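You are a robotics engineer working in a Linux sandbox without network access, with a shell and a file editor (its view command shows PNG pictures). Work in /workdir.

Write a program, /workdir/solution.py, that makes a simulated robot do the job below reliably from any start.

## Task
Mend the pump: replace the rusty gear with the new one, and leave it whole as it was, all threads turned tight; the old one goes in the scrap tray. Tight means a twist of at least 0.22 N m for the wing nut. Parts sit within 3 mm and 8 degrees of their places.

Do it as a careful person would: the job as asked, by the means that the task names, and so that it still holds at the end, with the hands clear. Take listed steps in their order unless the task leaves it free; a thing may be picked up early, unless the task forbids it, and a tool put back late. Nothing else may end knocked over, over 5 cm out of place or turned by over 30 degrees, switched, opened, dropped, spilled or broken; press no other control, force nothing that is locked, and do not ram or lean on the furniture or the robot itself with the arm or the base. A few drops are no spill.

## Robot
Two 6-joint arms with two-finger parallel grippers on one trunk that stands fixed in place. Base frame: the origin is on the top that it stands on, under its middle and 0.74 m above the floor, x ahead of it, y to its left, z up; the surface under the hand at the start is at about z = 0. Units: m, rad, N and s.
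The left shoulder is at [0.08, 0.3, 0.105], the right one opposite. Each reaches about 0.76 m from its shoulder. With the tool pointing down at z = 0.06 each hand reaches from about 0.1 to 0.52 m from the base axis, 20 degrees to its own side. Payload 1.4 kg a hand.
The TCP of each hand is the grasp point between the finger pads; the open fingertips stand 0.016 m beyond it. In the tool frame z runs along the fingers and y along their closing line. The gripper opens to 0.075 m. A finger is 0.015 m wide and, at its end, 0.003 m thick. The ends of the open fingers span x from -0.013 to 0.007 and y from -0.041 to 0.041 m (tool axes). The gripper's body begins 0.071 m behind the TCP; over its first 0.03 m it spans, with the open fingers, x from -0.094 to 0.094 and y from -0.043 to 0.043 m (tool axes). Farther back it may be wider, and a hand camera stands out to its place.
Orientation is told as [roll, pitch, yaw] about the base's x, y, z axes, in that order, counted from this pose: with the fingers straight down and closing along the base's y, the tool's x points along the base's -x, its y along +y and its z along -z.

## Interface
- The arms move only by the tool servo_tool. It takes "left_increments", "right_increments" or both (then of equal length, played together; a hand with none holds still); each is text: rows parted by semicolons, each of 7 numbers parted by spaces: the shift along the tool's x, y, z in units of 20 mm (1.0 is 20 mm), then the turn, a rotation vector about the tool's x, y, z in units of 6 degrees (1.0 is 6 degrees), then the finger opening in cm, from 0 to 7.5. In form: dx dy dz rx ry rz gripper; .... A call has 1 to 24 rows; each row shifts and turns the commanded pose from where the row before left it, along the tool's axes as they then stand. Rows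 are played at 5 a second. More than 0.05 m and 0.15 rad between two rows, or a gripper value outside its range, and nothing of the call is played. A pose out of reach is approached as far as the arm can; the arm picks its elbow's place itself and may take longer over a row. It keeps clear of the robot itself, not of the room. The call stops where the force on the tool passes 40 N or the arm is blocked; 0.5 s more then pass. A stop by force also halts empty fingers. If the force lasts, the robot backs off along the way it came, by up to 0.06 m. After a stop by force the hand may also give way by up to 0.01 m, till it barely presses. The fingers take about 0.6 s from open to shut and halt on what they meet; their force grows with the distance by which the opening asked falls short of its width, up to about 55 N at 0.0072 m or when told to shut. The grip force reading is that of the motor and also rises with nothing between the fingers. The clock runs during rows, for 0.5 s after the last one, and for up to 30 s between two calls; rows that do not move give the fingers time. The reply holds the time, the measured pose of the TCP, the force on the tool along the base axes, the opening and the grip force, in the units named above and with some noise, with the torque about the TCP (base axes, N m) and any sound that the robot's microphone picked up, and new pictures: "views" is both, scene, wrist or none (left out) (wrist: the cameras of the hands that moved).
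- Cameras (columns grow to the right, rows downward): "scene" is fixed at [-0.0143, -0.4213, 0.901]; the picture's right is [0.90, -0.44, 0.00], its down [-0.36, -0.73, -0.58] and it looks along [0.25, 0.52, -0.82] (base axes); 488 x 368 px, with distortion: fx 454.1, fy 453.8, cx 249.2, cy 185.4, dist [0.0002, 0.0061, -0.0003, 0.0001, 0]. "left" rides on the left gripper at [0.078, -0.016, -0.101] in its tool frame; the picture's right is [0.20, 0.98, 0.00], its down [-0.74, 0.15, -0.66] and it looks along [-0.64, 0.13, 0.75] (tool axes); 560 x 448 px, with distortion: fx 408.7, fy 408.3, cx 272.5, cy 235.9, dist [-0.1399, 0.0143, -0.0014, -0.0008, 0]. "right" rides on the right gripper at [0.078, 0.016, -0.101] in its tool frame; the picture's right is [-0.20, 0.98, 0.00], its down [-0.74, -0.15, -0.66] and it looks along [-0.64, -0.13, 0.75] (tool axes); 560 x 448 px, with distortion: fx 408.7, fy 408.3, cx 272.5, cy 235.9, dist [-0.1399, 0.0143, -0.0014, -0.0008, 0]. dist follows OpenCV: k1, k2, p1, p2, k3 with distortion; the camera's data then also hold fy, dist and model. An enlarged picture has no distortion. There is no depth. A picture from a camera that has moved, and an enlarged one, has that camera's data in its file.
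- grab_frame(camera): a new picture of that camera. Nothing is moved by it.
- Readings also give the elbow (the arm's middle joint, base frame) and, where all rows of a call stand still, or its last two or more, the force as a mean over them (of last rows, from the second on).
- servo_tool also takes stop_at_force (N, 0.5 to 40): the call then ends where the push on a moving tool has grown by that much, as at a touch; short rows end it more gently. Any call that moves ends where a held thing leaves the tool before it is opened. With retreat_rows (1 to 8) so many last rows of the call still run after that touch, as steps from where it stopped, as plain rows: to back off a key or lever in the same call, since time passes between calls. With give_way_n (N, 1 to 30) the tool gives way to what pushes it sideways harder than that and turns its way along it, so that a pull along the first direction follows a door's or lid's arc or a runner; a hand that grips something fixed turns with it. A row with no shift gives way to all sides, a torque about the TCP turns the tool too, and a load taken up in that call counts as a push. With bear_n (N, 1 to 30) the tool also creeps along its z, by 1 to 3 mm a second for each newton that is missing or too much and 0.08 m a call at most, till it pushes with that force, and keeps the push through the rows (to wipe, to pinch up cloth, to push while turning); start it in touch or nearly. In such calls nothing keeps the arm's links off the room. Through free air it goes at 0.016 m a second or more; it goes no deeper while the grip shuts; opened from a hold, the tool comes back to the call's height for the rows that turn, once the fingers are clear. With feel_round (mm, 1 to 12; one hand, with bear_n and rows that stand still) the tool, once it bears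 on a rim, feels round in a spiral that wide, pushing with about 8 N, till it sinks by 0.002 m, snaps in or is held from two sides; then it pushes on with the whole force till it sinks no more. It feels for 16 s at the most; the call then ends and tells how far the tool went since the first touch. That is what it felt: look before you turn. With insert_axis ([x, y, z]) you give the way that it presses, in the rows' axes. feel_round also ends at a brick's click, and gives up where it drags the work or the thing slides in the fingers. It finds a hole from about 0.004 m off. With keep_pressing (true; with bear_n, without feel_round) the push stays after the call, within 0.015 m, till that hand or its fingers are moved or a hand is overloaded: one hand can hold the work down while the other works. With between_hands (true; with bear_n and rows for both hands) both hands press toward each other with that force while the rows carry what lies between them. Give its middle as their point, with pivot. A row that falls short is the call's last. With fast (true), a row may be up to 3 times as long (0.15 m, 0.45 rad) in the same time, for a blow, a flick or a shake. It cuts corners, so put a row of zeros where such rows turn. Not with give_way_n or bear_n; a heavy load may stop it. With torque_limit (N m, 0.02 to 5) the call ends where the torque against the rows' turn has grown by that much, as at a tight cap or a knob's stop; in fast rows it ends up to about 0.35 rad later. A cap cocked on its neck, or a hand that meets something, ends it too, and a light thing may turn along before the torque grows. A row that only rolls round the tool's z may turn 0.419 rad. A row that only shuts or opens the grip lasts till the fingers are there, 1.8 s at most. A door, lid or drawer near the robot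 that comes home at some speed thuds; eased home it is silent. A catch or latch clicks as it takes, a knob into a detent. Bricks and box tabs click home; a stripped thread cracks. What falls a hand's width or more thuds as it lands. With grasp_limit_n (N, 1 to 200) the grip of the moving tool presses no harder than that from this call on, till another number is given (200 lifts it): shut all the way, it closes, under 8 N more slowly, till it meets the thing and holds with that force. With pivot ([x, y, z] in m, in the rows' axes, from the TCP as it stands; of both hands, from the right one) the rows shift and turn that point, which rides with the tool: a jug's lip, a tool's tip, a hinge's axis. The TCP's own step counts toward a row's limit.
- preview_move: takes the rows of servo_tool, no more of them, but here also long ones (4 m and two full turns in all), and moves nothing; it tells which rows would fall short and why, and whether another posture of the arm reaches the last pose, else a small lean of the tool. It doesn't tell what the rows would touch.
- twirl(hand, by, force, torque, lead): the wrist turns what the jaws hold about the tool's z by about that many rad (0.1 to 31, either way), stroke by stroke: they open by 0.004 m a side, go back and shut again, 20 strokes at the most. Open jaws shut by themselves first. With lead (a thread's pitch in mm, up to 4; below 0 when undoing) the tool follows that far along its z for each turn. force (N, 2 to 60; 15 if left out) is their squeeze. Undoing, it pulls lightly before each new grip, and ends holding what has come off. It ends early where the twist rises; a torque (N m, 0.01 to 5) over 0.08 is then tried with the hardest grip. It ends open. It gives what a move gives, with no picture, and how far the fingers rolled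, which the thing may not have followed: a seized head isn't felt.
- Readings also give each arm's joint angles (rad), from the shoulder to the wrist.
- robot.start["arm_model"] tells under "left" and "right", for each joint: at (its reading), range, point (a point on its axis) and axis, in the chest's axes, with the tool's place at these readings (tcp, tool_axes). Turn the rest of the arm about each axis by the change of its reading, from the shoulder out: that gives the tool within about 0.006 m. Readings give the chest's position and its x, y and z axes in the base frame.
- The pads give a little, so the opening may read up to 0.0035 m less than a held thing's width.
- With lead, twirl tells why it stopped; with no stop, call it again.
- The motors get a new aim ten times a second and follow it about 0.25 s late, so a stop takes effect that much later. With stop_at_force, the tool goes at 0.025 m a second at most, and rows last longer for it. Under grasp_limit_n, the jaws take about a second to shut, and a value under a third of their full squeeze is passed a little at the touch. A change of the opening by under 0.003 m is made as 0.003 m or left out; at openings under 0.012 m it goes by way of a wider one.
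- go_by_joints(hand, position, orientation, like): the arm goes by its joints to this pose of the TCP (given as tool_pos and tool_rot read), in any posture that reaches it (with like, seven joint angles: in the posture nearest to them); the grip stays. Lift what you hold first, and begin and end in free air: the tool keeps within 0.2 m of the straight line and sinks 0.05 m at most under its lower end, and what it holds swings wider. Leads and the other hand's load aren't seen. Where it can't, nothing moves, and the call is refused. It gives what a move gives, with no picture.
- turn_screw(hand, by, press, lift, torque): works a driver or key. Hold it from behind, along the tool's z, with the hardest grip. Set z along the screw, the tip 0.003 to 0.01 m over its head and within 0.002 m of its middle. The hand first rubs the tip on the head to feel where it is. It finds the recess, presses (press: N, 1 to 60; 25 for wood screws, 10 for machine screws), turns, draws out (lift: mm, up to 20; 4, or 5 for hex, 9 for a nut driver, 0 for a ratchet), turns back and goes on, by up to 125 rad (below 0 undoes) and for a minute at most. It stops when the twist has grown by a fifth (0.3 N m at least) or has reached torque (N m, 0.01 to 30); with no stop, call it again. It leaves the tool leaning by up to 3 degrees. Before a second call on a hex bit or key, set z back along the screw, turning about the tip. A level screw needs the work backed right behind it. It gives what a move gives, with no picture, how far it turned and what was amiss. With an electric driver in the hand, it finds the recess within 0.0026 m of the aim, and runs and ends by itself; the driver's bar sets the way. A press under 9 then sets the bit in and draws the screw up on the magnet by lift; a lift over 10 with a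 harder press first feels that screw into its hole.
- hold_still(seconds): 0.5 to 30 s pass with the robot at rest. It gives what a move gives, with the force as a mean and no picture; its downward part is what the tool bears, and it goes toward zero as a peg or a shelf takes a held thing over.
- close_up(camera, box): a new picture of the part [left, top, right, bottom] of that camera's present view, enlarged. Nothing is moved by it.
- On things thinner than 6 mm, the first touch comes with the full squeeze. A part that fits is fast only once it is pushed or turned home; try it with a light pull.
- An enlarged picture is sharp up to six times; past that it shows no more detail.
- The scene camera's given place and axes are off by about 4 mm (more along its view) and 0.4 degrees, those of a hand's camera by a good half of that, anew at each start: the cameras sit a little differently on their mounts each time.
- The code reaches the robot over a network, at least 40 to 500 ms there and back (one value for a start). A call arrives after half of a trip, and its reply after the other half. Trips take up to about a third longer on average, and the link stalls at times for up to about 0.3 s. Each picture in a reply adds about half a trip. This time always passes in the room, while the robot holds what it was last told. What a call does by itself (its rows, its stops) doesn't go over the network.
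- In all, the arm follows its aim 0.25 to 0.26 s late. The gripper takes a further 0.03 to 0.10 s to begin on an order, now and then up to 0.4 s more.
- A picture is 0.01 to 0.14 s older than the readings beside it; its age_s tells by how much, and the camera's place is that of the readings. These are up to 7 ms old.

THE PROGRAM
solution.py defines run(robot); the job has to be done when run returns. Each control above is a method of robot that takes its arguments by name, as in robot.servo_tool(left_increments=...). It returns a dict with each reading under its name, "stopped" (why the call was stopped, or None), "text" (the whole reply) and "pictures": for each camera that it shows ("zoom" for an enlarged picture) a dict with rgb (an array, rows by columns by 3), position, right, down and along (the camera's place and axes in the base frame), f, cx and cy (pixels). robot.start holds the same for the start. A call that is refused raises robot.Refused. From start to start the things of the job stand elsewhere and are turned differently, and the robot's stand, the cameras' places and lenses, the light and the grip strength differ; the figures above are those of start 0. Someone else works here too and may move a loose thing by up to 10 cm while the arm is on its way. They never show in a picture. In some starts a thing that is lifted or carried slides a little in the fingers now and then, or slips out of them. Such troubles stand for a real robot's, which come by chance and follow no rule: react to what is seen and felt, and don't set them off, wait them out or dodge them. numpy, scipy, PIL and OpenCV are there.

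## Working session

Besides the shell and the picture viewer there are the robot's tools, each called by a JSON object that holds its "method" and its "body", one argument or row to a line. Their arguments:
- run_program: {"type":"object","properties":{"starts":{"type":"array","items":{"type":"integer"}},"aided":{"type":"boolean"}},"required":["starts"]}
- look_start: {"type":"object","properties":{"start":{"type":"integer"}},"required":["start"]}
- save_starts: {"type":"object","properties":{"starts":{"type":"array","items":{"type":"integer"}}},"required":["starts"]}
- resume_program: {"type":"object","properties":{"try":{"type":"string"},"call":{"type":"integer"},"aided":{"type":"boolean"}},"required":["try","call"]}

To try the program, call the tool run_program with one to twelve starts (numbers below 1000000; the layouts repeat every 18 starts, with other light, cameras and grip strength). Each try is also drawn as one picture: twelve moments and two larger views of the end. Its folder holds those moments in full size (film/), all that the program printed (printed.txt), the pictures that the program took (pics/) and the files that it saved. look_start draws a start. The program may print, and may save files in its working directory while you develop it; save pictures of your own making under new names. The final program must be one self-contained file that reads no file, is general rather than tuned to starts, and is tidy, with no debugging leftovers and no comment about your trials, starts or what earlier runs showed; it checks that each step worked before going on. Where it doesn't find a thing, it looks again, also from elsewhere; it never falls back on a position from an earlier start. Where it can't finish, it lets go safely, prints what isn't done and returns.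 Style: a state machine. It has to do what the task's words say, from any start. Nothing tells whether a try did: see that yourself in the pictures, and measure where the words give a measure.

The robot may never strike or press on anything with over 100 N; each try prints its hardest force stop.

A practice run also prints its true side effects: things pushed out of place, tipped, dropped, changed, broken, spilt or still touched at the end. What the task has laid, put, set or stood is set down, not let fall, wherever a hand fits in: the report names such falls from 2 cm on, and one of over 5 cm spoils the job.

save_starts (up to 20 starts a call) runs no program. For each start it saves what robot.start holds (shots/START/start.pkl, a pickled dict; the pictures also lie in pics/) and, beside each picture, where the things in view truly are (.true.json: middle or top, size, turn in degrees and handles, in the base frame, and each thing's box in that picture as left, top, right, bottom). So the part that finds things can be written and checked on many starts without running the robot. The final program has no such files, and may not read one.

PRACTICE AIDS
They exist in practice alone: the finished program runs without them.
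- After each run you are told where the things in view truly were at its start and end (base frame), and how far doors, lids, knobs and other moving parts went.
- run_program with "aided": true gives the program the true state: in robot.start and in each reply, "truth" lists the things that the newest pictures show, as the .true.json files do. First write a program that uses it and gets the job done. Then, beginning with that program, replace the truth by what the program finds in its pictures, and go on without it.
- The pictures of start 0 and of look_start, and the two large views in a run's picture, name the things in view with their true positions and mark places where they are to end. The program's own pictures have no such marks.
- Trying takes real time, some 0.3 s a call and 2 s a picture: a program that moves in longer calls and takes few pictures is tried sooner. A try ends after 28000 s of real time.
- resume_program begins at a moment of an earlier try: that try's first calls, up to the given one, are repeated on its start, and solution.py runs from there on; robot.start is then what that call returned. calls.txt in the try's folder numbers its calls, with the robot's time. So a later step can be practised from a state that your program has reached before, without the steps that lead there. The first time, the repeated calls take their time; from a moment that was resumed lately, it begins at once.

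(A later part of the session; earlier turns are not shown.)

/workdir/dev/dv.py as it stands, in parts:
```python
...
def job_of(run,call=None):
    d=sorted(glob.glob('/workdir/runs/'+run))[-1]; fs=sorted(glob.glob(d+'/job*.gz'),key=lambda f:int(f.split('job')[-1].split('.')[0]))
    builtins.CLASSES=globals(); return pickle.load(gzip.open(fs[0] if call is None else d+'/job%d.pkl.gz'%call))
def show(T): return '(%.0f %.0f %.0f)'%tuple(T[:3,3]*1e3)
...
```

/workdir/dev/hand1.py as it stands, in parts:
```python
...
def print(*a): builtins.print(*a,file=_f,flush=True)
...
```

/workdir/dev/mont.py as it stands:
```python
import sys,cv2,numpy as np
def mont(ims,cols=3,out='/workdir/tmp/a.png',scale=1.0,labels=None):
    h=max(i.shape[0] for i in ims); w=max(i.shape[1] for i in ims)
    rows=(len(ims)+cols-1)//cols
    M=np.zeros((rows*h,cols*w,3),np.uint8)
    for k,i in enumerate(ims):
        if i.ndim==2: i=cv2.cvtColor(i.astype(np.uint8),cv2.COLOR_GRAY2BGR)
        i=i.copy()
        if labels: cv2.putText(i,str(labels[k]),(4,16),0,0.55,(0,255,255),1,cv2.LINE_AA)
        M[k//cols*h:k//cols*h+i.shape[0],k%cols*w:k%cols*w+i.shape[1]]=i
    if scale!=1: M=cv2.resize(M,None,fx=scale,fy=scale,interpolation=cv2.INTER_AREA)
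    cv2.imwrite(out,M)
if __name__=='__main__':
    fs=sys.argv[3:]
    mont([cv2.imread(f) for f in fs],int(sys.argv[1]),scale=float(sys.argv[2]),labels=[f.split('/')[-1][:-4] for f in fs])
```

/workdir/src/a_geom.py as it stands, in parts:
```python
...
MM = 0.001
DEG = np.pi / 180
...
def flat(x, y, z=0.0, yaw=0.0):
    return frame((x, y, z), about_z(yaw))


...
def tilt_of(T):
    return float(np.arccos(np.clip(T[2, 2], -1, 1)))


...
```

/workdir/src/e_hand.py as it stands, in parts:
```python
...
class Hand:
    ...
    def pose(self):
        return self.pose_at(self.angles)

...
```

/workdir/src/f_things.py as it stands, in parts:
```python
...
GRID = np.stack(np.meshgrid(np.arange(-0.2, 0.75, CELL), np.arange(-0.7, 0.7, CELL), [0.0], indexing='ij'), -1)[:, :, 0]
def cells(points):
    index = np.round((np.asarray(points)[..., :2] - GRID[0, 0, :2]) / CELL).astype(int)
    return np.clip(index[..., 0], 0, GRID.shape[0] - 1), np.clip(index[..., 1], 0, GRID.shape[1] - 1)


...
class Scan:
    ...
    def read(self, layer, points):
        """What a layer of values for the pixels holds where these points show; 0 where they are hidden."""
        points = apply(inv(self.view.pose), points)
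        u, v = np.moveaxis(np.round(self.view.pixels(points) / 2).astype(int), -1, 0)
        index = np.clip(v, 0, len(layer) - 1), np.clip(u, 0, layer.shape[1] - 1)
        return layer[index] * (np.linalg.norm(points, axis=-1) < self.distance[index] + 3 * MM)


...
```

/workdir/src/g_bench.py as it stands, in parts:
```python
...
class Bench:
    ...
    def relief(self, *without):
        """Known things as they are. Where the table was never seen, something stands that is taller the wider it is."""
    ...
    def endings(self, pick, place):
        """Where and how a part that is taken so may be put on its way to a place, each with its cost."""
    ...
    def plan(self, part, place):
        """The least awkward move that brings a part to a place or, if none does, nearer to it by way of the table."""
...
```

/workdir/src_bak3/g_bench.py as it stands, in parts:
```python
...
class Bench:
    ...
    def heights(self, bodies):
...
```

```bash
cd /workdir; cat dev/dv.py; cat dev/dbg.py; cat tmp/p9.py
```

```text
import pickle, sys, json, glob, time
for _f in sorted(glob.glob('/workdir/src/[a-y]_*.py')): exec(compile(open(_f).read(),_f,'exec'))
sys.path.insert(0,'/workdir/dev')
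from mont import mont
np.set_printoptions(precision=4, suppress=True, linewidth=170)
def overlay(view,bodies,s=1,box=None,cols=((0,255,0),(255,0,255),(0,255,255),(255,255,0)),clip=True):
    im=cv2.resize(view.rgb[:,:,::-1],None,fx=s,fy=s,interpolation=cv2.INTER_CUBIC)
    for k,(m,p) in enumerate(bodies):
        o=Outline(view,m,p,bodies[:k]+bodies[k+1:],most=3000,clip=clip)
        for u in o.at(p): cv2.circle(im,tuple(np.round(((u+.5)*s-.5)*16).astype(int)),10,cols[k%len(cols)],-1,cv2.LINE_AA,4)
    if box is not None: im=im[max(0,int(box[1]*s)):int(box[3]*s),max(0,int(box[0]*s)):int(box[2]*s)]
    return im
from scipy.spatial import cKDTree
def calibrate(items,d,free,iters=5,reach=(6,4,3,2.5,2.5),dprior=3.0,verbose=True):
    """items: dicts view, build(d)->model, pose, doubt, pivot, group (shared correction in the model's outer frame), others"""
    d=dict(d); n=len(free)
    for it in items: it.setdefault('prior',it['pose'].copy())
    for k in range(iters):
        rc=reach[min(k,len(reach)-1)]
        groups={}
        for i,it in enumerate(items): groups.setdefault(it.get('group',i),len(groups))
        N=n+6*len(groups); A=np.zeros((N,N)); b=np.zeros(N); tot=[]; done=set()
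        for i,it in enumerate(items):
            v,pose=it['view'],it['pose']; ot=it.get('others',())
            o=Outline(v,it['build'](d),pose,ot,most=5000)
            if len(o)<8: continue
            off,w=o.matches(pose,rc); here=o.at(pose); c=apply(pose,it['pivot'])
            J=np.zeros((len(o),N)); g=n+6*groups[it.get('group',i)]
            for j,st in enumerate(np.eye(6)*1e-5): J[:,g+j]=((o.at(nudged(pose,st,c))-here)*o.normals).sum(1)/1e-5
            key=np.c_[here,o.normals[:,0]**2*8,o.normals[:,0]*o.normals[:,1]*16,o.owner*50,o.points*1500]
            for j,f in enumerate(free):
                e=dict(d); e[f]+=.15; o2=Outline(v,it['build'](e),pose,ot,most=5000); h2=o2.at(pose)
                dist,ix=cKDTree(np.c_[h2,o2.normals[:,0]**2*8,o2.normals[:,0]*o2.normals[:,1]*16,o2.owner*50,o2.points*1500]).query(key)
                nn=unit(o.normals+o2.normals[ix]*np.sign((o.normals*o2.normals[ix]).sum(1))[:,None])
                x=((h2[ix]-here)*nn).sum(1)/.15; J[:,j]=np.where((dist<6)&(np.abs(x)<8),x,0)
            w=w/(1+(off/(.35*rc))**2)**2/4
            A+=J.T@(J*w[:,None]); b+=J.T@(w*off); tot.append((o.scores([pose],.8)[0],np.sqrt((w*off**2).sum()/w.sum())))
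            if g not in done:
                done.add(g); S=np.diag(1/np.array(it['doubt'])**2); A[g:g+6,g:g+6]+=S
                b[g:g+6]+=S@np.r_[apply(it['prior'],it['pivot'])-c,gap(pose,it['prior'])[3:]]
        A[:n,:n]+=np.eye(n)/dprior**2; A+=np.eye(N)*1e-9
        x=np.linalg.solve(A,b)
        for j,f in enumerate(free): d[f]+=np.clip(x[j],-3,3)
        for i,it in enumerate(items):
            g=n+6*groups[it.get('group',i)]; it['pose']=nudged(it['pose'],x[g:g+6],apply(it['pose'],it['pivot']))
        if verbose: print(k,np.mean(tot,0))
    sd=np.sqrt(np.diag(np.linalg.inv(A))[:n])
    print({f:'%.2f+-%.2f'%(d[f],s) for f,s in zip(free,sd)})
    return d
def readT(r,h): return frame(r[h+'_tool_pos'],Rotation.from_euler('xyz',r[h+'_tool_rot']).as_matrix()@FINGERS_DOWN)
class Fake:
    def __init__(s,start): s.start=start
_START=pickle.load(open('/workdir/shots/1/start.pkl','rb'))
def load(run):
    d=sorted(glob.glob('/workdir/runs/'+run))[-1]; L=pickle.load(open(d+'/log.pkl','rb'))
    return [e for e in L if 'picture' in e], L[-1]
def ev(e):
    p=dict(e['picture']); p['rgb']=cv2.imdecode(p['rgb'],1); v=View(p); v.pose=e['pose']@e['mount']; v.hidden[int(.83*v.height):]=True; hide(v,finger_model(e['width']),e['pose'],4); return v
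_H=[]
def bench_of(e):
    if not _H: _H.extend(Hand(Fake(_START),s) for s in ('right','left'))
    B=Bench(_H)
    for t,(pose,place) in zip((B.pump,B.tray,*B.parts),e['things']):
        t.pose=pose
        if place: t.place=place
    return B
def crop(v,im,X,half,s):
    u=v.project(np.array(X)); x,y=int(np.clip(u[0],half,v.width-half)),int(np.clip(u[1],half,v.height-half))
    return im[int((y-half)*s):int((y+half)*s),int((x-half)*s):int((x+half)*s)]
def pair(v,model,pose,X,half=90,s=2):
    return [crop(v,cv2.resize(v.rgb[:,:,::-1],None,fx=s,fy=s,interpolation=cv2.INTER_CUBIC),X,half,s),crop(v,overlay(v,[(model,pose)],s),X,half,s)]

import builtins,gzip
def job_of(run,call=None):
    d=sorted(glob.glob('/workdir/runs/'+run))[-1]; fs=sorted(glob.glob(d+'/job*.gz'),key=lambda f:int(f.split('job')[-1].split('.')[0]))
    builtins.CLASSES=globals(); return pickle.load(gzip.open(fs[0] if call is None else d+'/job%d.pkl.gz'%call))
def show(T): return '(%.0f %.0f %.0f)'%tuple(T[:3,3]*1e3)
Job.g=None


import pickle, builtins, time, traceback
np.set_printoptions(precision=4, suppress=True, linewidth=170)
LOG=[]; _f=open('log.txt','w'); JOB=[None]; NCALL=[0]
def log(*a): builtins.print(*a,file=_f,flush=True)
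def save(): pickle.dump(LOG,open('log.pkl','wb'))
def mmd(v): return '['+' '.join('%.1f'%x for x in np.asarray(v)*([1e3]*3+[1/DEG]*3)[:len(v)])+']'
def show(T): return '%s y%.1f t%.1f'%(mmd(T[:3,3]),yaw_of(T)/DEG,np.arccos(abs(T[2,2]).clip(0,1))/DEG)
class Spy:
    def __init__(s,robot): s.r=robot; s.start=robot.start; s.Refused=robot.Refused; s.last=robot.start; s.truth=robot.start.get('truth') or []; s.first={t['name']:t for t in s.truth}
    def __getattr__(s,name):
        def call(**kw):
            NCALL[0]+=1; r=getattr(s.r,name)(**kw); s.last=r
            if 'truth' in r:
                s.truth=r['truth']
                for t in s.truth: s.first.setdefault(t['name'],t)
            return r
        return call
NAMES={'washer':'thick washer','cover':'pump cover'}
def truth_of(part):
    j=JOB[0]; R=j.robot; c=R.first.get('pump cover')
    if c is None or part is None or j.bench.pump.pose is None: return ''
    P=flat(*c['centre'][:2],0,c['yaw']*DEG); D=j.bench.pump.pose@inv(P)
    ts=[t for t in R.truth if t['name']==NAMES.get(part.name,part.name) or (part.name=='rusty gear' and t['name'] in('old gear','rusty gear','worn gear'))]
    ref=part.pose if part.pose is not None else (part.failures or [None])[-1]
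    if not ts or ref is None: return ''
    m=apply(ref,part.middle); t=min(ts,key=lambda t:norm(apply(D,t['centre'])-m))
    dy=wrap(t['yaw']*DEG+yaw_of(D)-yaw_of(ref),part.period or 1e-9)/DEG
    return 'TRUE-est%s dy%.0f tilt%s/%.0f'%(mmd(apply(D,t['centre'])-m),dy,t['tilt'],tilt_of(ref)/DEG)
_play=Hand.play
def play(s,steps,look=False,**kw):
    o={k[:4]:v for k,v in kw.items() if k!='insert_axis'}; r=_play(s,steps,look,**kw); L=s.robot.last
    extra=[l for l in L['text'].split('\n') if not l.startswith(('t:','left_','right_','chest','left joints','right joints','stopped in','head pan'))]
    why=(r or '').replace('stopped in row ','@').replace('the force on the tool changed by as much as was asked','force').replace('(left hand): ','').replace('(right hand): ','').split('; the comm')[0]
    log(' #%d %s t%.0f n%d'%(NCALL[0],s.side[0],L['t'],len(steps)),show(s.pose@frame(R=FINGERS_DOWN)),'lag'+mmd(gap(s.goal,s.pose)[:3]),'F%s Tz%.2f'%(mmd(s.force/1e3),s.torque[2]),'w%.1f/%.0f'%(s.width*1e3,s.opening*1e3),o or '',why[:120],*[e[:200] for e in extra])
    return r
Hand.play=play
_snap=Hand.snapshot
def snap(s):
    v=_snap(s); j=JOB[0]
    if not(LOG and LOG[-1].get('raw') is s.picture):
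        if LOG: LOG[-1].pop('raw',None)
        p=dict(s.picture); p['rgb']=cv2.imencode('.png',p['rgb'])[1]
        LOG.append(dict(call=NCALL[0],side=s.side,raw=s.picture,picture=p,pose=s.pose,read=s.read,width=s.width,mount=s.mount,truth=s.robot.truth,state=j.state,
            things=[(t.pose,getattr(t,'place',None)) for t in (j.bench.pump,j.bench.tray,*j.bench.parts)],part=j.bench.parts.index(j.part) if j.part else None,fits=[]))
    return v
Hand.snapshot=snap
_refine=refine; LAST=[]
def refine(*a,**k):
    f=_refine(*a,**k); LAST.append(f); del LAST[:-6]; return f
def fs(f): return '%.2f/%d'%(f.score,f.edges)
_sight=Hand.sight
def sight(s,*a,**k):
    T=s.pose; ok=_sight(s,*a,**k); LOG[-1]['pose']=s.pose; log('    sight',ok,fs(LAST[-1]),mmd(gap(T,s.pose))); return ok
Hand.sight=sight
QUIET=[0]
def wrapspot(_spot):
    def spot(s,view,pose,*a,**k):
        QUIET[0]+=1; f=_spot(s,view,pose,*a,**k); QUIET[0]-=1
        if not QUIET[0]: log('    spot',s.name,fs(f),mmd(gap(pose,f.pose))); LOG and LOG[-1]['fits'].append((s.name,f.pose))
        return f
    return spot
Thing.spot=wrapspot(Thing.spot); Part.spot=wrapspot(Part.spot)
_sop=Bench.spot_on_pump
def sop(s,part,view):
    f=_sop(s,part,view); log('    onpump',part.name,fs(f),mmd(gap(s.seat(part),f.pose))); LOG[-1]['fits'].append((part.name,f.pose)); return f
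Bench.spot_on_pump=sop
def wrapseek(_seek):
    def seek(s,*a,**k):
        QUIET[0]=1; t=time.process_time(); p=_seek(s,*a,**k); QUIET[0]=0; log('    seek',s.name,None if p is None else show(p)+' T%.0f'%(tilt_of(p)/DEG),'%.1fs'%(time.process_time()-t)); return p
    return seek
Thing.seek=wrapseek(Thing.seek); Part.seek=wrapseek(Part.seek)
_rih=Job.regard_in_hand
def rih(s):
    g=s.move.grip; _rih(s); log('    inhand',fs(max(LAST[-5 if s.part.spins else -3:-2],key=lambda f:f.score)),fs(max(LAST[-2:],key=lambda f:f.score)),mmd(gap(inv(g),inv(s.move.grip))),truth_of(s.part)); LOG[-1]['fits'].append((s.part.name,s.part.pose))
Job.regard_in_hand=rih
class Dumper(pickle.Pickler):
    def reducer_override(s,o):
        n=type(o).__name__
        if isinstance(o,Spy): return (int,())
        if n in('Job','Hand','Chain','Bench','Thing','Part','Hold','Move','Prism','Relief','View','Fit'):
            return (eval,('object.__new__(__import__("builtins").CLASSES["%s"])'%n,),{k:(None if k=='picture' else v) for k,v in o.__dict__.items() if k!='silhouettes'})
        return NotImplemented
import gzip
NDUMP=[0]
def dump(j):
    NDUMP[0]+=1
    if NDUMP[0]<30:
        with gzip.open('job%d.pkl.gz'%NCALL[0],'wb',1) as f: Dumper(f).dump(j)
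def traced(name):
    f=getattr(Job,name)
    def g(s,*a):
        s.state=name; name=='weigh' and dump(s); log(name.upper(),s.part.name if s.part else '',s.move.place if s.move else '',truth_of(s.part),*a); return f(s,*a)
    setattr(Job,name,g)
for _n in 'survey choose search shove approach take unscrew lift carry set_down insert start_thread tighten release recover abandon finish report weigh'.split(): traced(_n)
def run(robot):
    j=Job.__new__(Job); JOB[0]=j; j.state='init'
    try:
        j.__init__(Spy(robot)); j.run()
    except Exception:
        log(traceback.format_exc()); builtins.print(traceback.format_exc()[-600:])
    finally:
        if LOG: LOG[-1].pop('raw',None)
        if hasattr(j,'bench'): LOG.append(dict(free=np.packbits(j.bench.free),first=j.robot.first))
        save(); log('cpu',time.process_time())
exec(open('/workdir/dev/dv.py').read())
for run,call in (('024_start216',241),('026_start216',22),('026_start216',26),('023_start203',414)):
    j=job_of(run,call); B=j.bench; p=B.plate if '216' in run else j.part; p.barred=[]
    for k in range(2):
        t=time.time(); r=B.plan_shove(p); print(r and (r[0].side,show(r[1]),heading(r[1])/DEG,tilt_of(r[1])/DEG,r[2:]),time.time()-t)
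        if r: p.barred.append(apply(r[1],PADS))
```

```bash
cd /workdir; cat src/f_things.py; sed -n 340,400p runs/027_start216/log.txt | cut -c1-170
```

```text
# ---------------------------------------------------------------- finding things

CELL = 2.5 * MM
GRID = np.stack(np.meshgrid(np.arange(-0.2, 0.75, CELL), np.arange(-0.7, 0.7, CELL), [0.0], indexing='ij'), -1)[:, :, 0]


def cells(points):
    index = np.round((np.asarray(points)[..., :2] - GRID[0, 0, :2]) / CELL).astype(int)
    return np.clip(index[..., 0], 0, GRID.shape[0] - 1), np.clip(index[..., 1], 0, GRID.shape[1] - 1)


def near(point, radius):
    """Which cells lie within a radius of a point, seen from above."""
    return np.linalg.norm(GRID[..., :2] - point[:2], axis=-1) < radius


def grown(grid, margin):
    size = 2 * max(round(margin / CELL), 1) + 1
    return cv2.dilate(grid.astype(np.float32), cv2.getStructuringElement(cv2.MORPH_ELLIPSE, (size, size)))


def depth_in(mask):
    """How far each cell lies within a mask."""
    return cv2.distanceTransform(mask.astype(np.uint8), cv2.DIST_L2, 5) * CELL


def heights_of(bodies):
    """How high these bodies stand over each cell."""
    heights, solids = np.zeros(GRID.shape[:2], np.float32), []
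    for prism, pose in [(prism, pose) for model, pose in bodies for prism in model]:
        low, high = apply(pose, prism.low), apply(pose, prism.high)
        rings = np.linspace(low, high, int(norm((high - low).mean(0)[:2]) / (8 * MM)) + 2)
        solids += [np.vstack(pair) for pair in zip(rings, rings[1:])]
    for corners in sorted(solids, key=lambda corners: corners[:, 2].max()):
        outline = cv2.convexHull(np.stack(cells(corners)[::-1], -1).astype(np.int32))
        cv2.fillConvexPoly(heights, outline, float(corners[:, 2].max()))
    return heights


class Scan:
    """A picture at half size and without its colour cast, beside the distance and tones of what is known there."""

    def __init__(self, view, others):
        pixels = np.stack(np.meshgrid(np.arange(0, view.width, 2), np.arange(0, view.height, 2)), -1)
        distance, known, _ = cast(view, others, view.rays(pixels))
        self.view, self.tones, self.known = view, view.sample(pixels, 0.8), known.reshape(len(pixels), -1, 3)
        self.distance = np.where(view.shows(pixels), distance.reshape(len(pixels), -1), 0)
        bright, green, warm = np.moveaxis(self.tones, -1, 0)
        table = self.tones[(np.abs(green - warm + 0.2) < 0.11) & (np.abs(warm) < 0.2) & (bright > 4.4)]
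        self.tones -= np.median(table, 0) - tone(TABLE) if len(table) > 800 else 0
        bright, green, warm = np.moveaxis(self.tones - tone(TABLE), -1, 0)
        self.table = (green < 0.075) & (green > -0.2) & (np.abs(warm) < 0.13) & (green - warm < 0.085) & (bright > -1.1)

    def clues(self, colour):
        """For each pixel: from 1 where it has this colour and that is unexplained, to -1 where it has not."""
        def difference(other):
            return (((self.tones - other) / (np.abs(other) * (0, 0.3, 0.3) + (0.75, 0.18, 0.18))) ** 2).sum(-1)
        unlike, unexplained = difference(colour), difference(self.known)
        unexplained = np.where(np.isinf(self.distance), np.where(self.table, -1, np.inf), unexplained - unlike)
        return np.clip(2 * np.exp(-unlike / 3) - 1, None, np.maximum(unexplained, -1))

    def read(self, layer, points):
        """What a layer of values for the pixels holds where these points show; 0 where they are hidden."""
        points = apply(inv(self.view.pose), points)
        u, v = np.moveaxis(np.round(self.view.pixels(points) / 2).astype(int), -1, 0)
        index = np.clip(v, 0, len(layer) - 1), np.clip(u, 0, layer.shape[1] - 1)
        return layer[index] * (np.linalg.norm(points, axis=-1) < self.distance[index] + 3 * MM)


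class Thing:
    """Something to be found in pictures. Its pose is None while it is not known where it is.

    looks: its colour from above, the size and height of that patch in mm, and the turn after which it looks alike.
    tumbles: the turns that lead to other ways in which it can rest.
    failures: the poses at which it was lost or missed since it was last put down.
    """

    def __init__(self, name, model, looks, tumbles=()):
        colour, size, level, self.period = looks
        self.name, self.model, self.colour, self.size, self.level = name, model, tone(colour), size * MM, level * MM
        self.shell = shell(model, 5 * MM)
        self.middle = (self.shell.min(0) + self.shell.max(0)) / 2
        self.rests = [np.eye(4), *map(self.standing, tumbles)]
        self.pose, self.failures = None, []

    def model_at(self, pose):
        return self.model

    def lose(self):
        self.failures.append(self.pose)
        self.pose = None

    def standing(self, R):
        """The pose in which, turned so, it touches the table with its middle over the origin."""
        return frame(-(R @ self.middle) * (1, 1, 0) - UP * (self.shell @ R[2]).min(), R)

    def rest_at(self, pose):
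        """Which of its rests a pose is most like."""
        return int(np.argmax([rest[2, :3] @ pose[2, :3] for rest in self.rests]))

    def resting(self, pose, floor=0.0):
        """The pose like this one in which it rests on a level floor."""
        rest = self.rests[self.rest_at(pose)]
        level = frame(UP * (floor + rest[2, 3]), swing(pose[:3, :3] @ rest[2, :3], UP) @ pose[:3, :3])
        return shifted(level, (apply(pose, self.middle) - apply(level, self.middle)) * (1, 1, 0))

    def shown_by(self, fit):
        return fit.score > 0.34 and fit.evidence > 14 and fit.edges >= 25 + min(self.size / MM * 0.85, 102)

    def spot(self, view, pose, others, span, turns=(0.0,), doubt=spread((6, 6, 1.5), (0.8, 0.8, 8))):
        """Fit it within span of this pose, and turned about the vertical by about one of the turns."""
        model, centre = self.model_at(pose), apply(pose, self.middle)
        turned = [nudged(pose, np.r_[0, 0, 0, UP * angle], centre) for angle in turns]
        tries = [slide(view, model, start, span, others, self.middle, np.eye(3)[:2]) for start in turned]
        fits = [refine(view, model, start, doubt, self.middle, others, (8, 5, 3, 2.5))
                for start, _ in sorted(tries, key=lambda found: -found[1])[:2]]
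        return max(fits, key=lambda fit: fit.score + fit.holds + self.shown_by(fit))

    def leads(self, scans, ground, likely, most=8):
        """Views and places where its colour shows in a patch of its size, the most telling first."""
        leads = []
        for scan in scans:
            like = scan.read(np.maximum(scan.clues(self.colour), 0), GRID + np.multiply.outer(ground + self.level, UP))
            like = cv2.resize(like.astype(np.float32), None, fx=0.5, fy=0.5, interpolation=cv2.INTER_AREA)
            close, wide = (cv2.GaussianBlur(like, (0, 0), share * self.size / CELL) for share in (0.15, 0.4))
            patches = cv2.resize(close - 2 * wide, ground.shape[::-1]) * likely
            for _ in range(most):
                peak = np.unravel_index(np.argmax(patches), patches.shape)
                leads.append((patches[peak], scan.view, GRID[peak] + UP * ground[peak]))
                patches[near(GRID[peak], 0.8 * self.size)] = 0
        leads.sort(key=lambda lead: -lead[0])
        return [(view, place) for strength, view, place in leads[:most] if strength > 0.01]

    def follow(self, view, place, others, **options):
        """Fits near the place of a lead, for each of its rests that is not upside down."""
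        for rest in (rest for rest in self.rests if rest[2, 2] > -0.9):
            period = 2 * np.pi if lies(rest) else max(self.period, DEG)
            turns = np.arange(0, period - 1e-6, (18 if self.size < 30 * MM else 12) * DEG)
            pose = shifted(rest, place - apply(rest, self.middle) * (1, 1, 0))
            yield Thing.spot(self, view, pose, others, 0.3 * self.size + 8 * MM, turns, **options)

    def seek(self, views, others, likely=1.0, **options):
        """Its pose as these views show it, or None. The place that most edges speak for wins."""
        fits, best = [], None
        for view, place in self.leads([Scan(view, others) for view in views], heights_of(others), likely):
            fits += filter(self.shown_by, self.follow(view, place, others, **options))
            best = max(fits, key=lambda fit: fit.evidence + self.backing(fit, fits), default=None)
            if best and best.score > 0.42 and self.backing(best, fits) > 60:
                break
        return best and best.pose

    def backing(self, fit, fits):
        """The evidence of all those fits that agree with this one."""
        return sum(other.evidence for other in fits
                   if norm((other.pose - fit.pose)[:3, 3]) < 12 * MM and norm((other.pose - fit.pose)[:3, 2]) < 0.3)


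class Hold:
    """A way to grip a part, in mm: its thickness between the pads, the opening to get at it, the point between the
    pads, and how far the fingertips go beyond that. The fingers close along the y of axes.

    grounded: the fingertips are set on the table before they shut, to catch what lies flat on it.
    """

    def __init__(self, thickness, opening, point, depth=3.6, axes=np.eye(3), grounded=False):
        self.thickness, self.opening, self.grounded = thickness * MM, opening * MM, grounded
        self.place, self.touch = frame(np.multiply(point, MM), axes), np.array([0, 0, FINGER[0][0] - depth]) * MM
        self.shut = self.thickness - 7 * MM
        self.tips = np.array([(x * MM, y * self.opening / 2, FINGER[0][0] * MM) for x in (-6, 6) for y in (-1, 1)])

    def grip(self, spin, lean):
        """The tool's pose in the part's frame."""
        return self.place @ tool_pose((0, 0, 0), spin, lean) @ frame(-self.touch)

    def squared(self, grip):
        """A grip as it is once the pads have centred the part and lie flat on it."""
        grip = inv(self.place) @ grip
        touch, closing = apply(grip, self.touch), unit(grip[:3, 1] * (1, 1, 0))
        step = np.r_[-closing * (touch @ closing), turn_vector(swing(grip[:3, 1], closing))]
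        return self.place @ nudged(grip, step, touch)


class Part(Thing):
    """A part of the pump. Its place is 'pump' (on its seat), 'table' (loose anywhere), 'tray' or 'hand'.

    seat, in mm: x and z of its foot on the pump, the height at which it first meets the pump, and that at which it
    is clear of it. holds: the first is the one for fitting it. loose, lying: its model as it looks on the table,
    and tumbled. tip: how many degrees it may lean when it is stood up. sag: how far it pulls the arm down, in mm.
    foiled, barred: the tool's poses with which it could not be taken, and the places from which it could not be
    pushed, since it was last moved.
    """
    UPRIGHT_LEANS = 0, 3, 6, 9, 12, 16, 20, 25, -5, -10
    LYING_LEANS = 0, 10, -10, 20, -20, 28, -28, 34, -34, 41, -41, 48, -48, 55, -55

    def __init__(self, name, model, looks, seat, holds, tumbles=(), loose=None, lying=None, tip=0, sag=0):
        super().__init__(name, model, looks, tumbles)
        x, z, self.entry, self.clear = np.multiply(seat, MM)
        self.seat, self.holds, self.tip, self.sag = flat(x, 0, z), holds, tip * DEG, sag * MM
        self.loose, self.lying = loose or model, lying or loose or model
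        self.round = self.period < 1
        self.spins = self.period > 0 and np.ptp(self.shell[:, 0]) < 50 * MM
        self.place, self.foiled, self.barred = 'pump', [], []

    def model_at(self, pose):
        return self.lying if lies(pose) else self.loose if self.place == 'table' else self.model

    def lose(self):
        super().lose()
        self.place = 'table'

    def silhouettes(self):
        """For each of SIGHTS, points from its middle spread evenly over its silhouette, and that one's area."""
        radius = np.linalg.norm(self.shell - self.middle, axis=1).max()
        ticks, step = np.linspace(-radius, radius, 56, retstep=True)
        fan, points, areas = unit(np.stack(np.meshgrid(ticks, ticks, [1.0]), -1).reshape(-1, 3)), [], []
        for sight in SIGHTS:
            rays = fan @ swing(UP, sight).T
            distance = np.min([prism.hit(self.middle - sight, rays)[0] for prism in self.model], 0)
            hits = np.random.default_rng(0).permutation(np.flatnonzero(distance < np.inf))
            points.append((rays * np.minimum(distance, 2)[:, None] - sight)[np.resize(hits, 90)])
            areas.append(len(hits) * step ** 2)
        return np.array(points), np.array(areas)

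    def sunk(self, ground, middles, turns):
        """How deep points all over it lie in the ground, for many places of its middle and turns."""
        points = (self.shell[::len(self.shell) // 150 + 1] - self.middle) @ turns.transpose(0, 2, 1) + middles[:, None]
        return ground[cells(points)] - points[..., 2]

    def merits(self, clues, ground, middles, turns):
        """How well its silhouettes cover the clues, less for sinking into the ground or floating over it."""
        (points, areas), sunk = self.silhouettes, self.sunk(ground, middles, turns)
        merits = -np.clip((sunk - 1.5 * MM) / (6 * MM), 0, 1).mean(1) - np.clip(-(sunk.max(1) + MM) / (25 * MM), 0, 1)
        for scan, layer in clues:
            ways = middles - scan.view.pose[:3, 3]
            sights = ((ways[:, None] @ turns)[:, 0] @ SIGHTS.T).argmax(1)
            shares = scan.read(layer, points[sights] @ turns.transpose(0, 2, 1) + middles[:, None]).mean(1)
            merits += shares * areas[sights] / areas.mean() * 0.25 ** 2 / np.maximum((ways ** 2).sum(1), 0.15 ** 2)
        return merits

    def guesses(self, clues, ground, place):
        """Poses near a place, at any slant, that match the clues: random ones, bettered by ever smaller steps."""
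        dice = np.random.default_rng(0)
        turns = Rotation.random(900, random_state=dice).as_matrix()
        turns[::2] = [about_z(dice.uniform(0, 2 * np.pi)) @ self.rests[i % len(self.rests)][:3, :3] for i in range(450)]
        middles = place + dice.normal(size=(900, 3)) * (0.15 * self.size + 3 * MM)
        middles[:, 2] += np.percentile(self.sunk(ground, middles, turns), 90, axis=1)
        brood = 1
        for count, size in zip(np.geomspace(50, 3, 16).astype(int), np.r_[np.geomspace(1, 0.15, 15), 0]):
            merits = self.merits(clues, ground, middles, turns).reshape(-1, brood)
            best = (merits.argmax(1) + brood * np.arange(len(merits)))[np.argsort(-merits.max(1))[:count]]
            brood = 24 if size else 1
            steps = dice.normal(size=(count * brood, 6)) * np.tile(np.linspace(0, size, brood), count)[:, None]
            middles = middles[best].repeat(brood, 0) + steps[:, :3] * (0.08 * self.size + 3 * MM)
            turns = Rotation.from_rotvec(0.4 * steps[:, 3:]).as_matrix() @ turns[best].repeat(brood, 0)
        flips = [np.eye(3), about_x(np.pi), about_y(np.pi), about_z(np.pi)]
        return [self.unspun(frame(middle - R @ flip @ self.middle, R @ flip)) for middle, R in zip(middles, turns)
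                for flip in flips[:1 + (len(self.rests) > 2) + 2 * (self.period > 4)]]

    def unspun(self, pose):
        """Of all the poses that look like this one, that which is most like one of its rests."""
        twins = [pose @ flat(0, 0, 0, angle) for angle in np.arange(0, 2 * np.pi - 1e-6, self.period or 2 * DEG)]
        return max(twins, key=lambda twin: max(rest[2, :3] @ twin[2, :3] for rest in self.rests))

    def is_level(self, pose):
        return max(rest[2, :3] @ pose[2, :3] for rest in self.rests) > np.cos(4 * DEG)

    def landed(self, pose, ground):
        """The pose like this one in which it rests level on the ground."""
        return self.resting(pose, float(np.percentile(ground[cells(apply(pose, self.shell))], 70, method='nearest')))

    def spot(self, view, pose, others, span, turns=(0.0,)):
        """What rests level is fitted on its floor, unless the look is too grazing to tell how far off it is."""
        model = self.model_at(pose)
        if self.is_level(pose) and (span > 12 * MM or unit(apply(pose, self.middle) - view.pose[:3, 3])[2] < -0.5):
            fit = super().spot(view, pose, others, span, turns)
            fit.pose = self.resting(fit.pose, (pose - self.resting(pose))[2, 3])
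            return fit
        start, _ = slide(view, model, pose, span, others, self.middle)
        doubt = spread(2, (0.8, 0.8, 4) if self.is_level(pose) else 5)
        return refine(view, model, start, doubt, self.middle, others, (8, 5, 3, 2.5))

    def confirm(self, pose, scans, others):
        """Fit it by turns in the views that show this pose best; gives the pose and the evidence of their edges."""
        points = apply(pose, self.shell)
        worth = {scan.view: scan.read(scan.distance > 0, points).mean() / norm(scan.view.pose[:3, 3] - points[0]) ** 2
                 for scan in scans}
        views, fits = [view for view in sorted(worth, key=worth.get)[-4:] if worth[view]], []
        for view in views * 2:
            fits.append(self.spot(view, pose, others, 4 * MM))
            pose = blend(pose, fits[-1].pose, min(fits[-1].edges / 120, 1) * (fits[-1].score > 0.2))
        chance = 0.24 if self.is_level(pose) else 0.32
        return pose, sum(max(fit.score - chance, -0.15) * fit.edges for fit in fits[len(views):])

    def seek(self, views, others, likely=1.0):
        """Its pose as these views show it, or None: the one with most edges and colour for it and fewest failures."""
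        best = None if self.failures else super().seek(views, others, likely)
        if best is not None:
            return self.landed(best, heights_of(others))
        scans, ground = [Scan(view, others) for view in views], heights_of(others)
        clues, places, tried, most = [(scan, scan.clues(self.colour)) for scan in scans], [], [], 45

        def merit(pose):
            least = 0 if self.model_at(pose)[0].mirrors else -np.inf
            return max(self.merits(clues, ground, apply(pose, [self.middle]), pose[None, :3, :3])[0], least)

        for view, place in self.leads(scans, ground, likely, 14):
            if most > 200 or len(places) > 4 or any(norm(place - other) < 0.25 * self.size for other in places):
                continue
            places.append(place)
            slanting = self.guesses(clues, ground, place)
            level = [next(self.follow(view, place, others)).pose, *slanting]
            for start in [self.landed(pose, ground) for pose in level] + slanting:
                if merit(start) > -0.5 and not any(self.apart(start, other) < 3 * MM for other in tried):
                    tried.append(start)
                    pose, evidence = self.confirm(start, scans, others)
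                    failed = sum(self.apart(pose, other) < 10 * MM for other in self.failures)
                    evidence += 80 * merit(pose) - 70 * failed
                    if evidence > most:
                        best, most = pose, evidence
        return best

    def apart(self, pose, other):
        """How far it lies in one pose from where it would in another, whatever its turn about a round axis."""
        halves = np.ptp(self.shell, axis=0) / 2 * (not self.round, not self.round, 1)
        corners, flipped = self.middle + np.vstack([np.eye(3), -np.eye(3)]) * halves, pose[:3, 2] @ other[:3, 2] < 0
        return cdist(apply(pose, corners), apply(other, corners)).min(1).max() + 0.1 * self.size * flipped

    def grips(self, pose, holds):
        """Holds and grips that come from above and close along a fairly level line, each with its kind."""
        base = pose[2, :3] if lies(pose) else UP
        bottom = min((self.shell @ base).min(), 0)
        leans = self.LYING_LEANS if lies(pose) else self.UPRIGHT_LEANS
        for hold in holds:
            up = base @ hold.place[:3, :3]
            spins = np.arange(0, 360, 15 if self.round and not lies(pose) else 180) * DEG
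            for spin in spins + np.arctan2(up[1], up[0]) * (self.round and lies(pose)):
                ahead, aside, _ = up @ about_z(spin)
                for lean in leans if abs(aside) < (0.2 if hold.grounded else 0.55) else ():
                    grip = hold.grip(spin, lean * DEG - np.arctan2(ahead, up[2]))
                    rise = max(bottom + 3.2 * MM - (apply(grip, hold.tips) @ base).min(), 0)
                    yield (hold, lean, (self.round and not lies(pose)) or spin), hold, shifted(grip, base * rise)
 #193 l t1141 n11 [236.7 179.9 114.1] y-123.3 t0.6 lag[-0.0 -0.0 0.6] F[0.6 -1.9 6.4] Tz0.11 w14.8/9 {'fast': True, 'torq': 0.25} 
 #194 l t1146 n14 [237.4 181.1 114.1] y55.9 t0.4 lag[0.6 1.1 0.6] F[1.4 -2.6 0.8] Tz0.01 w14.8/9 {'fast': True} 
 #195 l t1152 n24 [236.6 179.6 113.5] y-123.2 t0.6 lag[-0.1 -0.4 0.6] F[1.3 -0.5 0.7] Tz0.06 w14.6/9 {'fast': False, 'torq': 0.15} 
 #196 l t1156 n14 [237.4 180.9 113.7] y55.6 t0.3 lag[0.7 0.9 0.8] F[1.4 -1.0 1.3] Tz-0.05 w14.6/9 {'fast': True} 
 #197 l t1163 n24 [236.5 179.4 113.1] y-123.3 t0.6 lag[-0.2 -0.6 0.8] F[1.2 1.3 0.8] Tz0.09 w14.6/9 {'fast': False, 'torq': 0.15} 
 #198 l t1167 n14 [237.0 180.3 112.8] y56.0 t0.4 lag[0.3 0.3 0.6] F[2.1 -0.7 0.3] Tz-0.05 w14.8/9 {'fast': True} 
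 #199 l t1174 n24 [236.7 179.8 112.4] y-123.3 t0.7 lag[0.0 -0.1 0.8] F[3.8 -0.9 1.5] Tz0.07 w14.6/9 {'fast': False, 'torq': 0.15} 
 #200 l t1178 n14 [237.5 181.3 113.0] y56.1 t0.4 lag[0.7 1.3 1.4] F[1.2 -2.1 0.9] Tz0.06 w14.8/9 {'fast': True} 
 #201 l t1184 n24 [236.8 179.8 112.5] y-123.2 t0.7 lag[0.1 -0.1 1.5] F[1.4 -2.0 1.5] Tz0.05 w14.6/9 {'fast': False, 'torq': 0.15} 
 #202 l t1188 n14 [237.5 181.3 112.4] y56.1 t0.4 lag[0.7 1.3 1.4] F[2.4 -2.1 0.1] Tz0.01 w14.8/9 {'fast': True} 
 #203 l t1191 n24 [237.9 180.6 112.6] y23.0 t0.5 lag[0.0 -2.9 -0.2] F[2.0 -0.8 2.3] Tz-0.05 w14.6/9 {'fast': False, 'torq': 0.15} @6 the torque grew by the amount asked
 #204 l t1192 n4 [236.9 179.2 112.3] y21.6 t0.3 lag[0.2 -0.8 1.5] F[4.4 2.0 9.5] Tz0.13 w14.6/9  
 #205 l t1194 n4 [236.9 179.2 112.3] y19.1 t0.5 lag[0.2 -0.8 1.5] F[1.2 2.9 3.6] Tz0.23 w14.8/9  
 #206 l t1195 n4 [236.9 179.0 112.3] y16.0 t0.6 lag[0.1 -1.0 1.4] F[0.3 4.2 4.4] Tz0.23 w14.8/9  
 #207 l t1197 n4 [236.8 179.0 112.4] y13.3 t0.4 lag[0.0 -1.0 1.5] F[1.8 2.1 6.7] Tz0.26 w14.8/9  
 #208 l t1198 n4 [236.8 179.0 112.2] y10.5 t0.6 lag[0.0 -1.0 1.4] F[0.3 4.1 4.5] Tz0.30 w14.8/9  
 #209 l t1200 n4 [236.7 179.1 112.2] y7.7 t0.5 lag[-0.0 -0.9 1.4] F[1.6 1.8 5.5] Tz0.34 w14.8/9  
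 #210 l t1201 n4 [236.7 178.9 112.1] y4.9 t0.6 lag[-0.0 -1.1 1.3] F[0.8 4.0 3.0] Tz0.37 w14.8/9  
 #211 l t1203 n4 [236.7 179.0 112.1] y2.2 t0.6 lag[-0.1 -1.0 1.3] F[1.6 3.3 4.7] Tz0.42 w14.9/9  
 #212 l t1204 n4 [236.8 179.0 112.2] y-0.6 t0.7 lag[-0.0 -1.0 1.4] F[1.3 3.7 3.1] Tz0.51 w14.9/9  
RELEASE wing nut tight 
 #213 l t1205 n1 [236.9 179.2 112.3] y-0.8 t0.7 lag[0.1 -0.8 0.1] F[-3.1 2.8 0.2] Tz0.44 w14.9/9  
 #214 l t1207 n2 [236.2 177.2 112.2] y-2.8 t0.5 lag[-0.6 -2.9 0.0] F[-0.4 -0.4 0.7] Tz0.01 w47.9/48  
 #215 l t1208 n4 [236.1 177.8 139.0] y-3.0 t0.7 lag[-0.6 -2.2 -1.0] F[-0.1 -0.1 -0.7] Tz0.02 w47.9/48  
    sight True 0.62/508 [0.8 -0.1 0.3 -0.1 0.1 -0.0]
    onpump wing nut 0.68/153 [0.1 -0.3 0.1 0.0 0.0 110.5]
CHOOSE wing nut tight 
SHOVE wing nut  
 #216 l t1216 n20 [95.4 54.5 47.9] y-29.7 t0.8 lag[0.4 -3.8 0.5] F[-0.1 -0.2 1.4] Tz-0.03 w0.0/0  
    sight True 0.54/275 [-0.4 1.1 -0.1 0.0 0.1 0.2]
 #217 l t1217 n1 [95.6 56.9 46.8] y-29.6 t0.3 lag[-0.0 -1.2 -0.8] F[0.4 1.1 0.2] Tz-0.01 w0.0/0  
 #218 l t1218 n1 [95.6 58.2 47.5] y-29.9 t0.1 lag[-0.1 0.1 -0.1] F[-0.1 0.1 -1.1] Tz0.03 w0.0/0  
 #219 l t1221 n13 [95.5 59.2 19.2] y-29.9 t0.2 lag[-0.2 1.1 1.6] F[0.2 -1.1 0.9] Tz-0.02 w0.0/0 {'stop': 6.0} 
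 #220 l t1222 n1 [95.6 58.3 16.9] y-30.0 t0.2 lag[-0.1 0.1 -0.7] F[0.1 1.2 1.4] Tz0.00 w0.0/0  
 #221 l t1226 n17 [75.7 92.3 17.5] y-30.5 t0.1 lag[-0.0 -0.4 -0.1] F[0.7 -3.5 -1.0] Tz-0.03 w0.0/0 {'stop': 9.0} 
 #222 l t1227 n1 [80.3 82.2 17.7] y-30.0 t0.1 lag[-1.4 -0.1 0.1] F[-1.1 2.8 -0.1] Tz0.01 w0.0/0  
 #223 l t1231 n15 [82.3 81.5 51.2] y-30.1 t0.2 lag[0.6 -0.7 -1.4] F[-0.5 0.5 -0.8] Tz0.04 w0.0/0 {'stop': 10.0} 
WEIGH wing nut   it had to be pushed
RECOVER wing nut  
CHOOSE wing nut  
SEARCH wing nut  
 #224 l t1235 n14 [58.0 164.5 168.8] y-90.6 t11.0 lag[-0.9 -0.8 -1.6] F[-0.6 -0.8 -2.0] Tz0.06 w0.0/0  
    sight True 0.64/610 [0.2 0.6 0.6 0.2 0.2 0.1]
 #225 l t1238 n10 [32.1 147.0 173.7] y-30.9 t10.9 lag[0.1 -0.2 -0.9] F[-0.5 -1.5 0.0] Tz-0.02 w0.0/0  
    sight True 0.63/599 [-0.1 -0.1 0.4 -0.1 0.1 -0.1]
 #226 l t1243 n19 [84.3 147.0 173.5] y-150.6 t10.9 lag[-1.1 -0.1 -1.0] F[0.2 0.8 -1.3] Tz0.03 w0.0/0  
    sight True 0.48/151 [0.4 0.7 -0.4 0.3 0.0 0.2]
    seek wing nut [-44.5 107.3 11.4] y141.4 t62.0 T118 7.9s
CHOOSE wing nut  
SHOVE wing nut  
 #227 l t1256 n18 [-63.4 114.3 47.9] y-150.1 t0.5 lag[0.8 -2.3 0.1] F[-0.5 0.4 1.7] Tz-0.02 w0.0/0  
    sight False 0.00/0 [0.0 0.0 0.0 0.0 0.0 0.0]
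 #228 l t1257 n1 [-63.7 117.2 46.3] y-150.4 t0.3 lag[0.3 0.1 -1.3] F[-1.9 -1.9 0.4] Tz-0.01 w0.0/0  
 #229 l t1261 n13 [-64.6 117.4 17.1] y-150.5 t0.4 lag[-0.5 0.3 -0.5] F[0.6 0.4 0.9] Tz0.03 w0.0/0 {'stop': 6.0} 
 #230 l t1263 n17 [-62.2 118.2 16.8] y-149.8 t1.6 lag[-0.9 1.1 -0.8] F[1.0 1.1 0.2] Tz-0.02 w0.0/0 {'stop': 9.0} @7 force
 #231 l t1265 n15 [-61.1 117.7 17.1] y-149.0 t5.2 lag[-0.6 0.6 -0.5] F[0.4 1.4 0.8] Tz-0.02 w0.0/0 {'stop': 13.0} @9 force
 #232 l t1266 n1 [-70.4 118.3 17.9] y-149.3 t4.6 lag[2.1 1.2 0.3] F[2.3 1.6 -0.2] Tz-0.05 w0.0/0  
 #233 l t1270 n15 [-69.1 117.5 51.2] y-149.1 t4.3 lag[3.5 0.4 -1.4] F[-0.9 -0.6 -0.8] Tz0.01 w0.0/0 {'stop': 10.0} 
WEIGH wing nut   it had to be pushed
RECOVER wing nut  
CHOOSE wing nut  
```

```bash
cd /workdir; cat > tmp/p10.py <<'E'
exec(open('/workdir/dev/dv.py').read())
j=job_of('027_start216',332); B=j.bench; p=j.part; print(p.name,[show(f) for f in p.failures])
for pos,tum,yaw in (((78.4,68.1),1,168),((-44.5,107.3),3,141),((7,144),3,-161),((23.7,121.8),1,-177),((49.6,124.3),1,156),((71,114),1,118)):
    p.pose=flat(pos[0]*MM,pos[1]*MM,0,yaw*DEG)@p.rests[tum]; p.place='table'; p.foiled=[]
    rel=B.relief(p); t=time.time()
    picks=B.picks(p,p.holds[1:],rel)
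    print(pos,len(picks),[(m.hand.side,p.holds.index(m.hold),round(c,1),round(tilt_of(p.pose@m.grip)/DEG),[ (round(e[0],1)) for e in B.endings(m,'pump')]) for c,m in picks][:6])
    m=B.plan(p,'pump'); print('   plan',m and (m.hand.side,m.place,show(m.goal)),time.time()-t)
im=np.clip(rel.heights/0.2*255,0,255).astype(np.uint8)[::-1,::-1]
im=cv2.cvtColor(im,cv2.COLOR_GRAY2BGR); im[B.free[::-1,::-1]&(rel.heights[::-1,::-1]==0)]=(0,90,0)
c=cells(p.pose[:3,3]); cv2.circle(im,(int(GRID.shape[1]-1-c[1]),int(GRID.shape[0]-1-c[0])),4,(0,0,255),-1)
cv2.imwrite('tmp/rel.png',cv2.resize(im,None,fx=2,fy=2))
print([h.chain.base for h in B.hands], B.hands[1].chain.limits)
E
OMP_NUM_THREADS=1 python3 tmp/p10.py
```

```text
wing nut ['(141 39 0)', '(58 102 28)', '(-42 108 31)', '(-17 111 31)', '(-26 109 31)', '(1 131 31)', '(21 137 31)', '(35 116 31)', '(39 114 28)', '(62 129 28)', '(12 115 28)', '(73 101 28)']
(78.4, 68.1) 0 []
   plan None 0.13789033889770508
(-44.5, 107.3) 0 []
   plan None 0.12652897834777832
(7, 144) 0 []
   plan None 0.12454462051391602
(23.7, 121.8) 0 []
   plan None 0.11828327178955078
(49.6, 124.3) 0 []
   plan None 0.12148547172546387
(71, 114) 3 [('right', 4, np.float64(2.4), 170, [np.float64(13.8), 21]), ('left', 4, np.float64(2.6), 170, [np.float64(13.8), 21]), ('left', 4, np.float64(4.2), 160, [np.float64(13.1), 21])]
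   plan ('left', 'table', '(119 26 4)') 0.40983080863952637
[array([ 0.06, -0.3 ,  0.  ]), array([0.06, 0.3 , 0.  ])] [[-2.5831  3.0194]
 [-1.5359  2.0595]
 [ 0.0349  3.0543]
 [-1.5359  1.5359]
 [ 0.0349  3.1067]
 [-2.0595  2.0595]]
```

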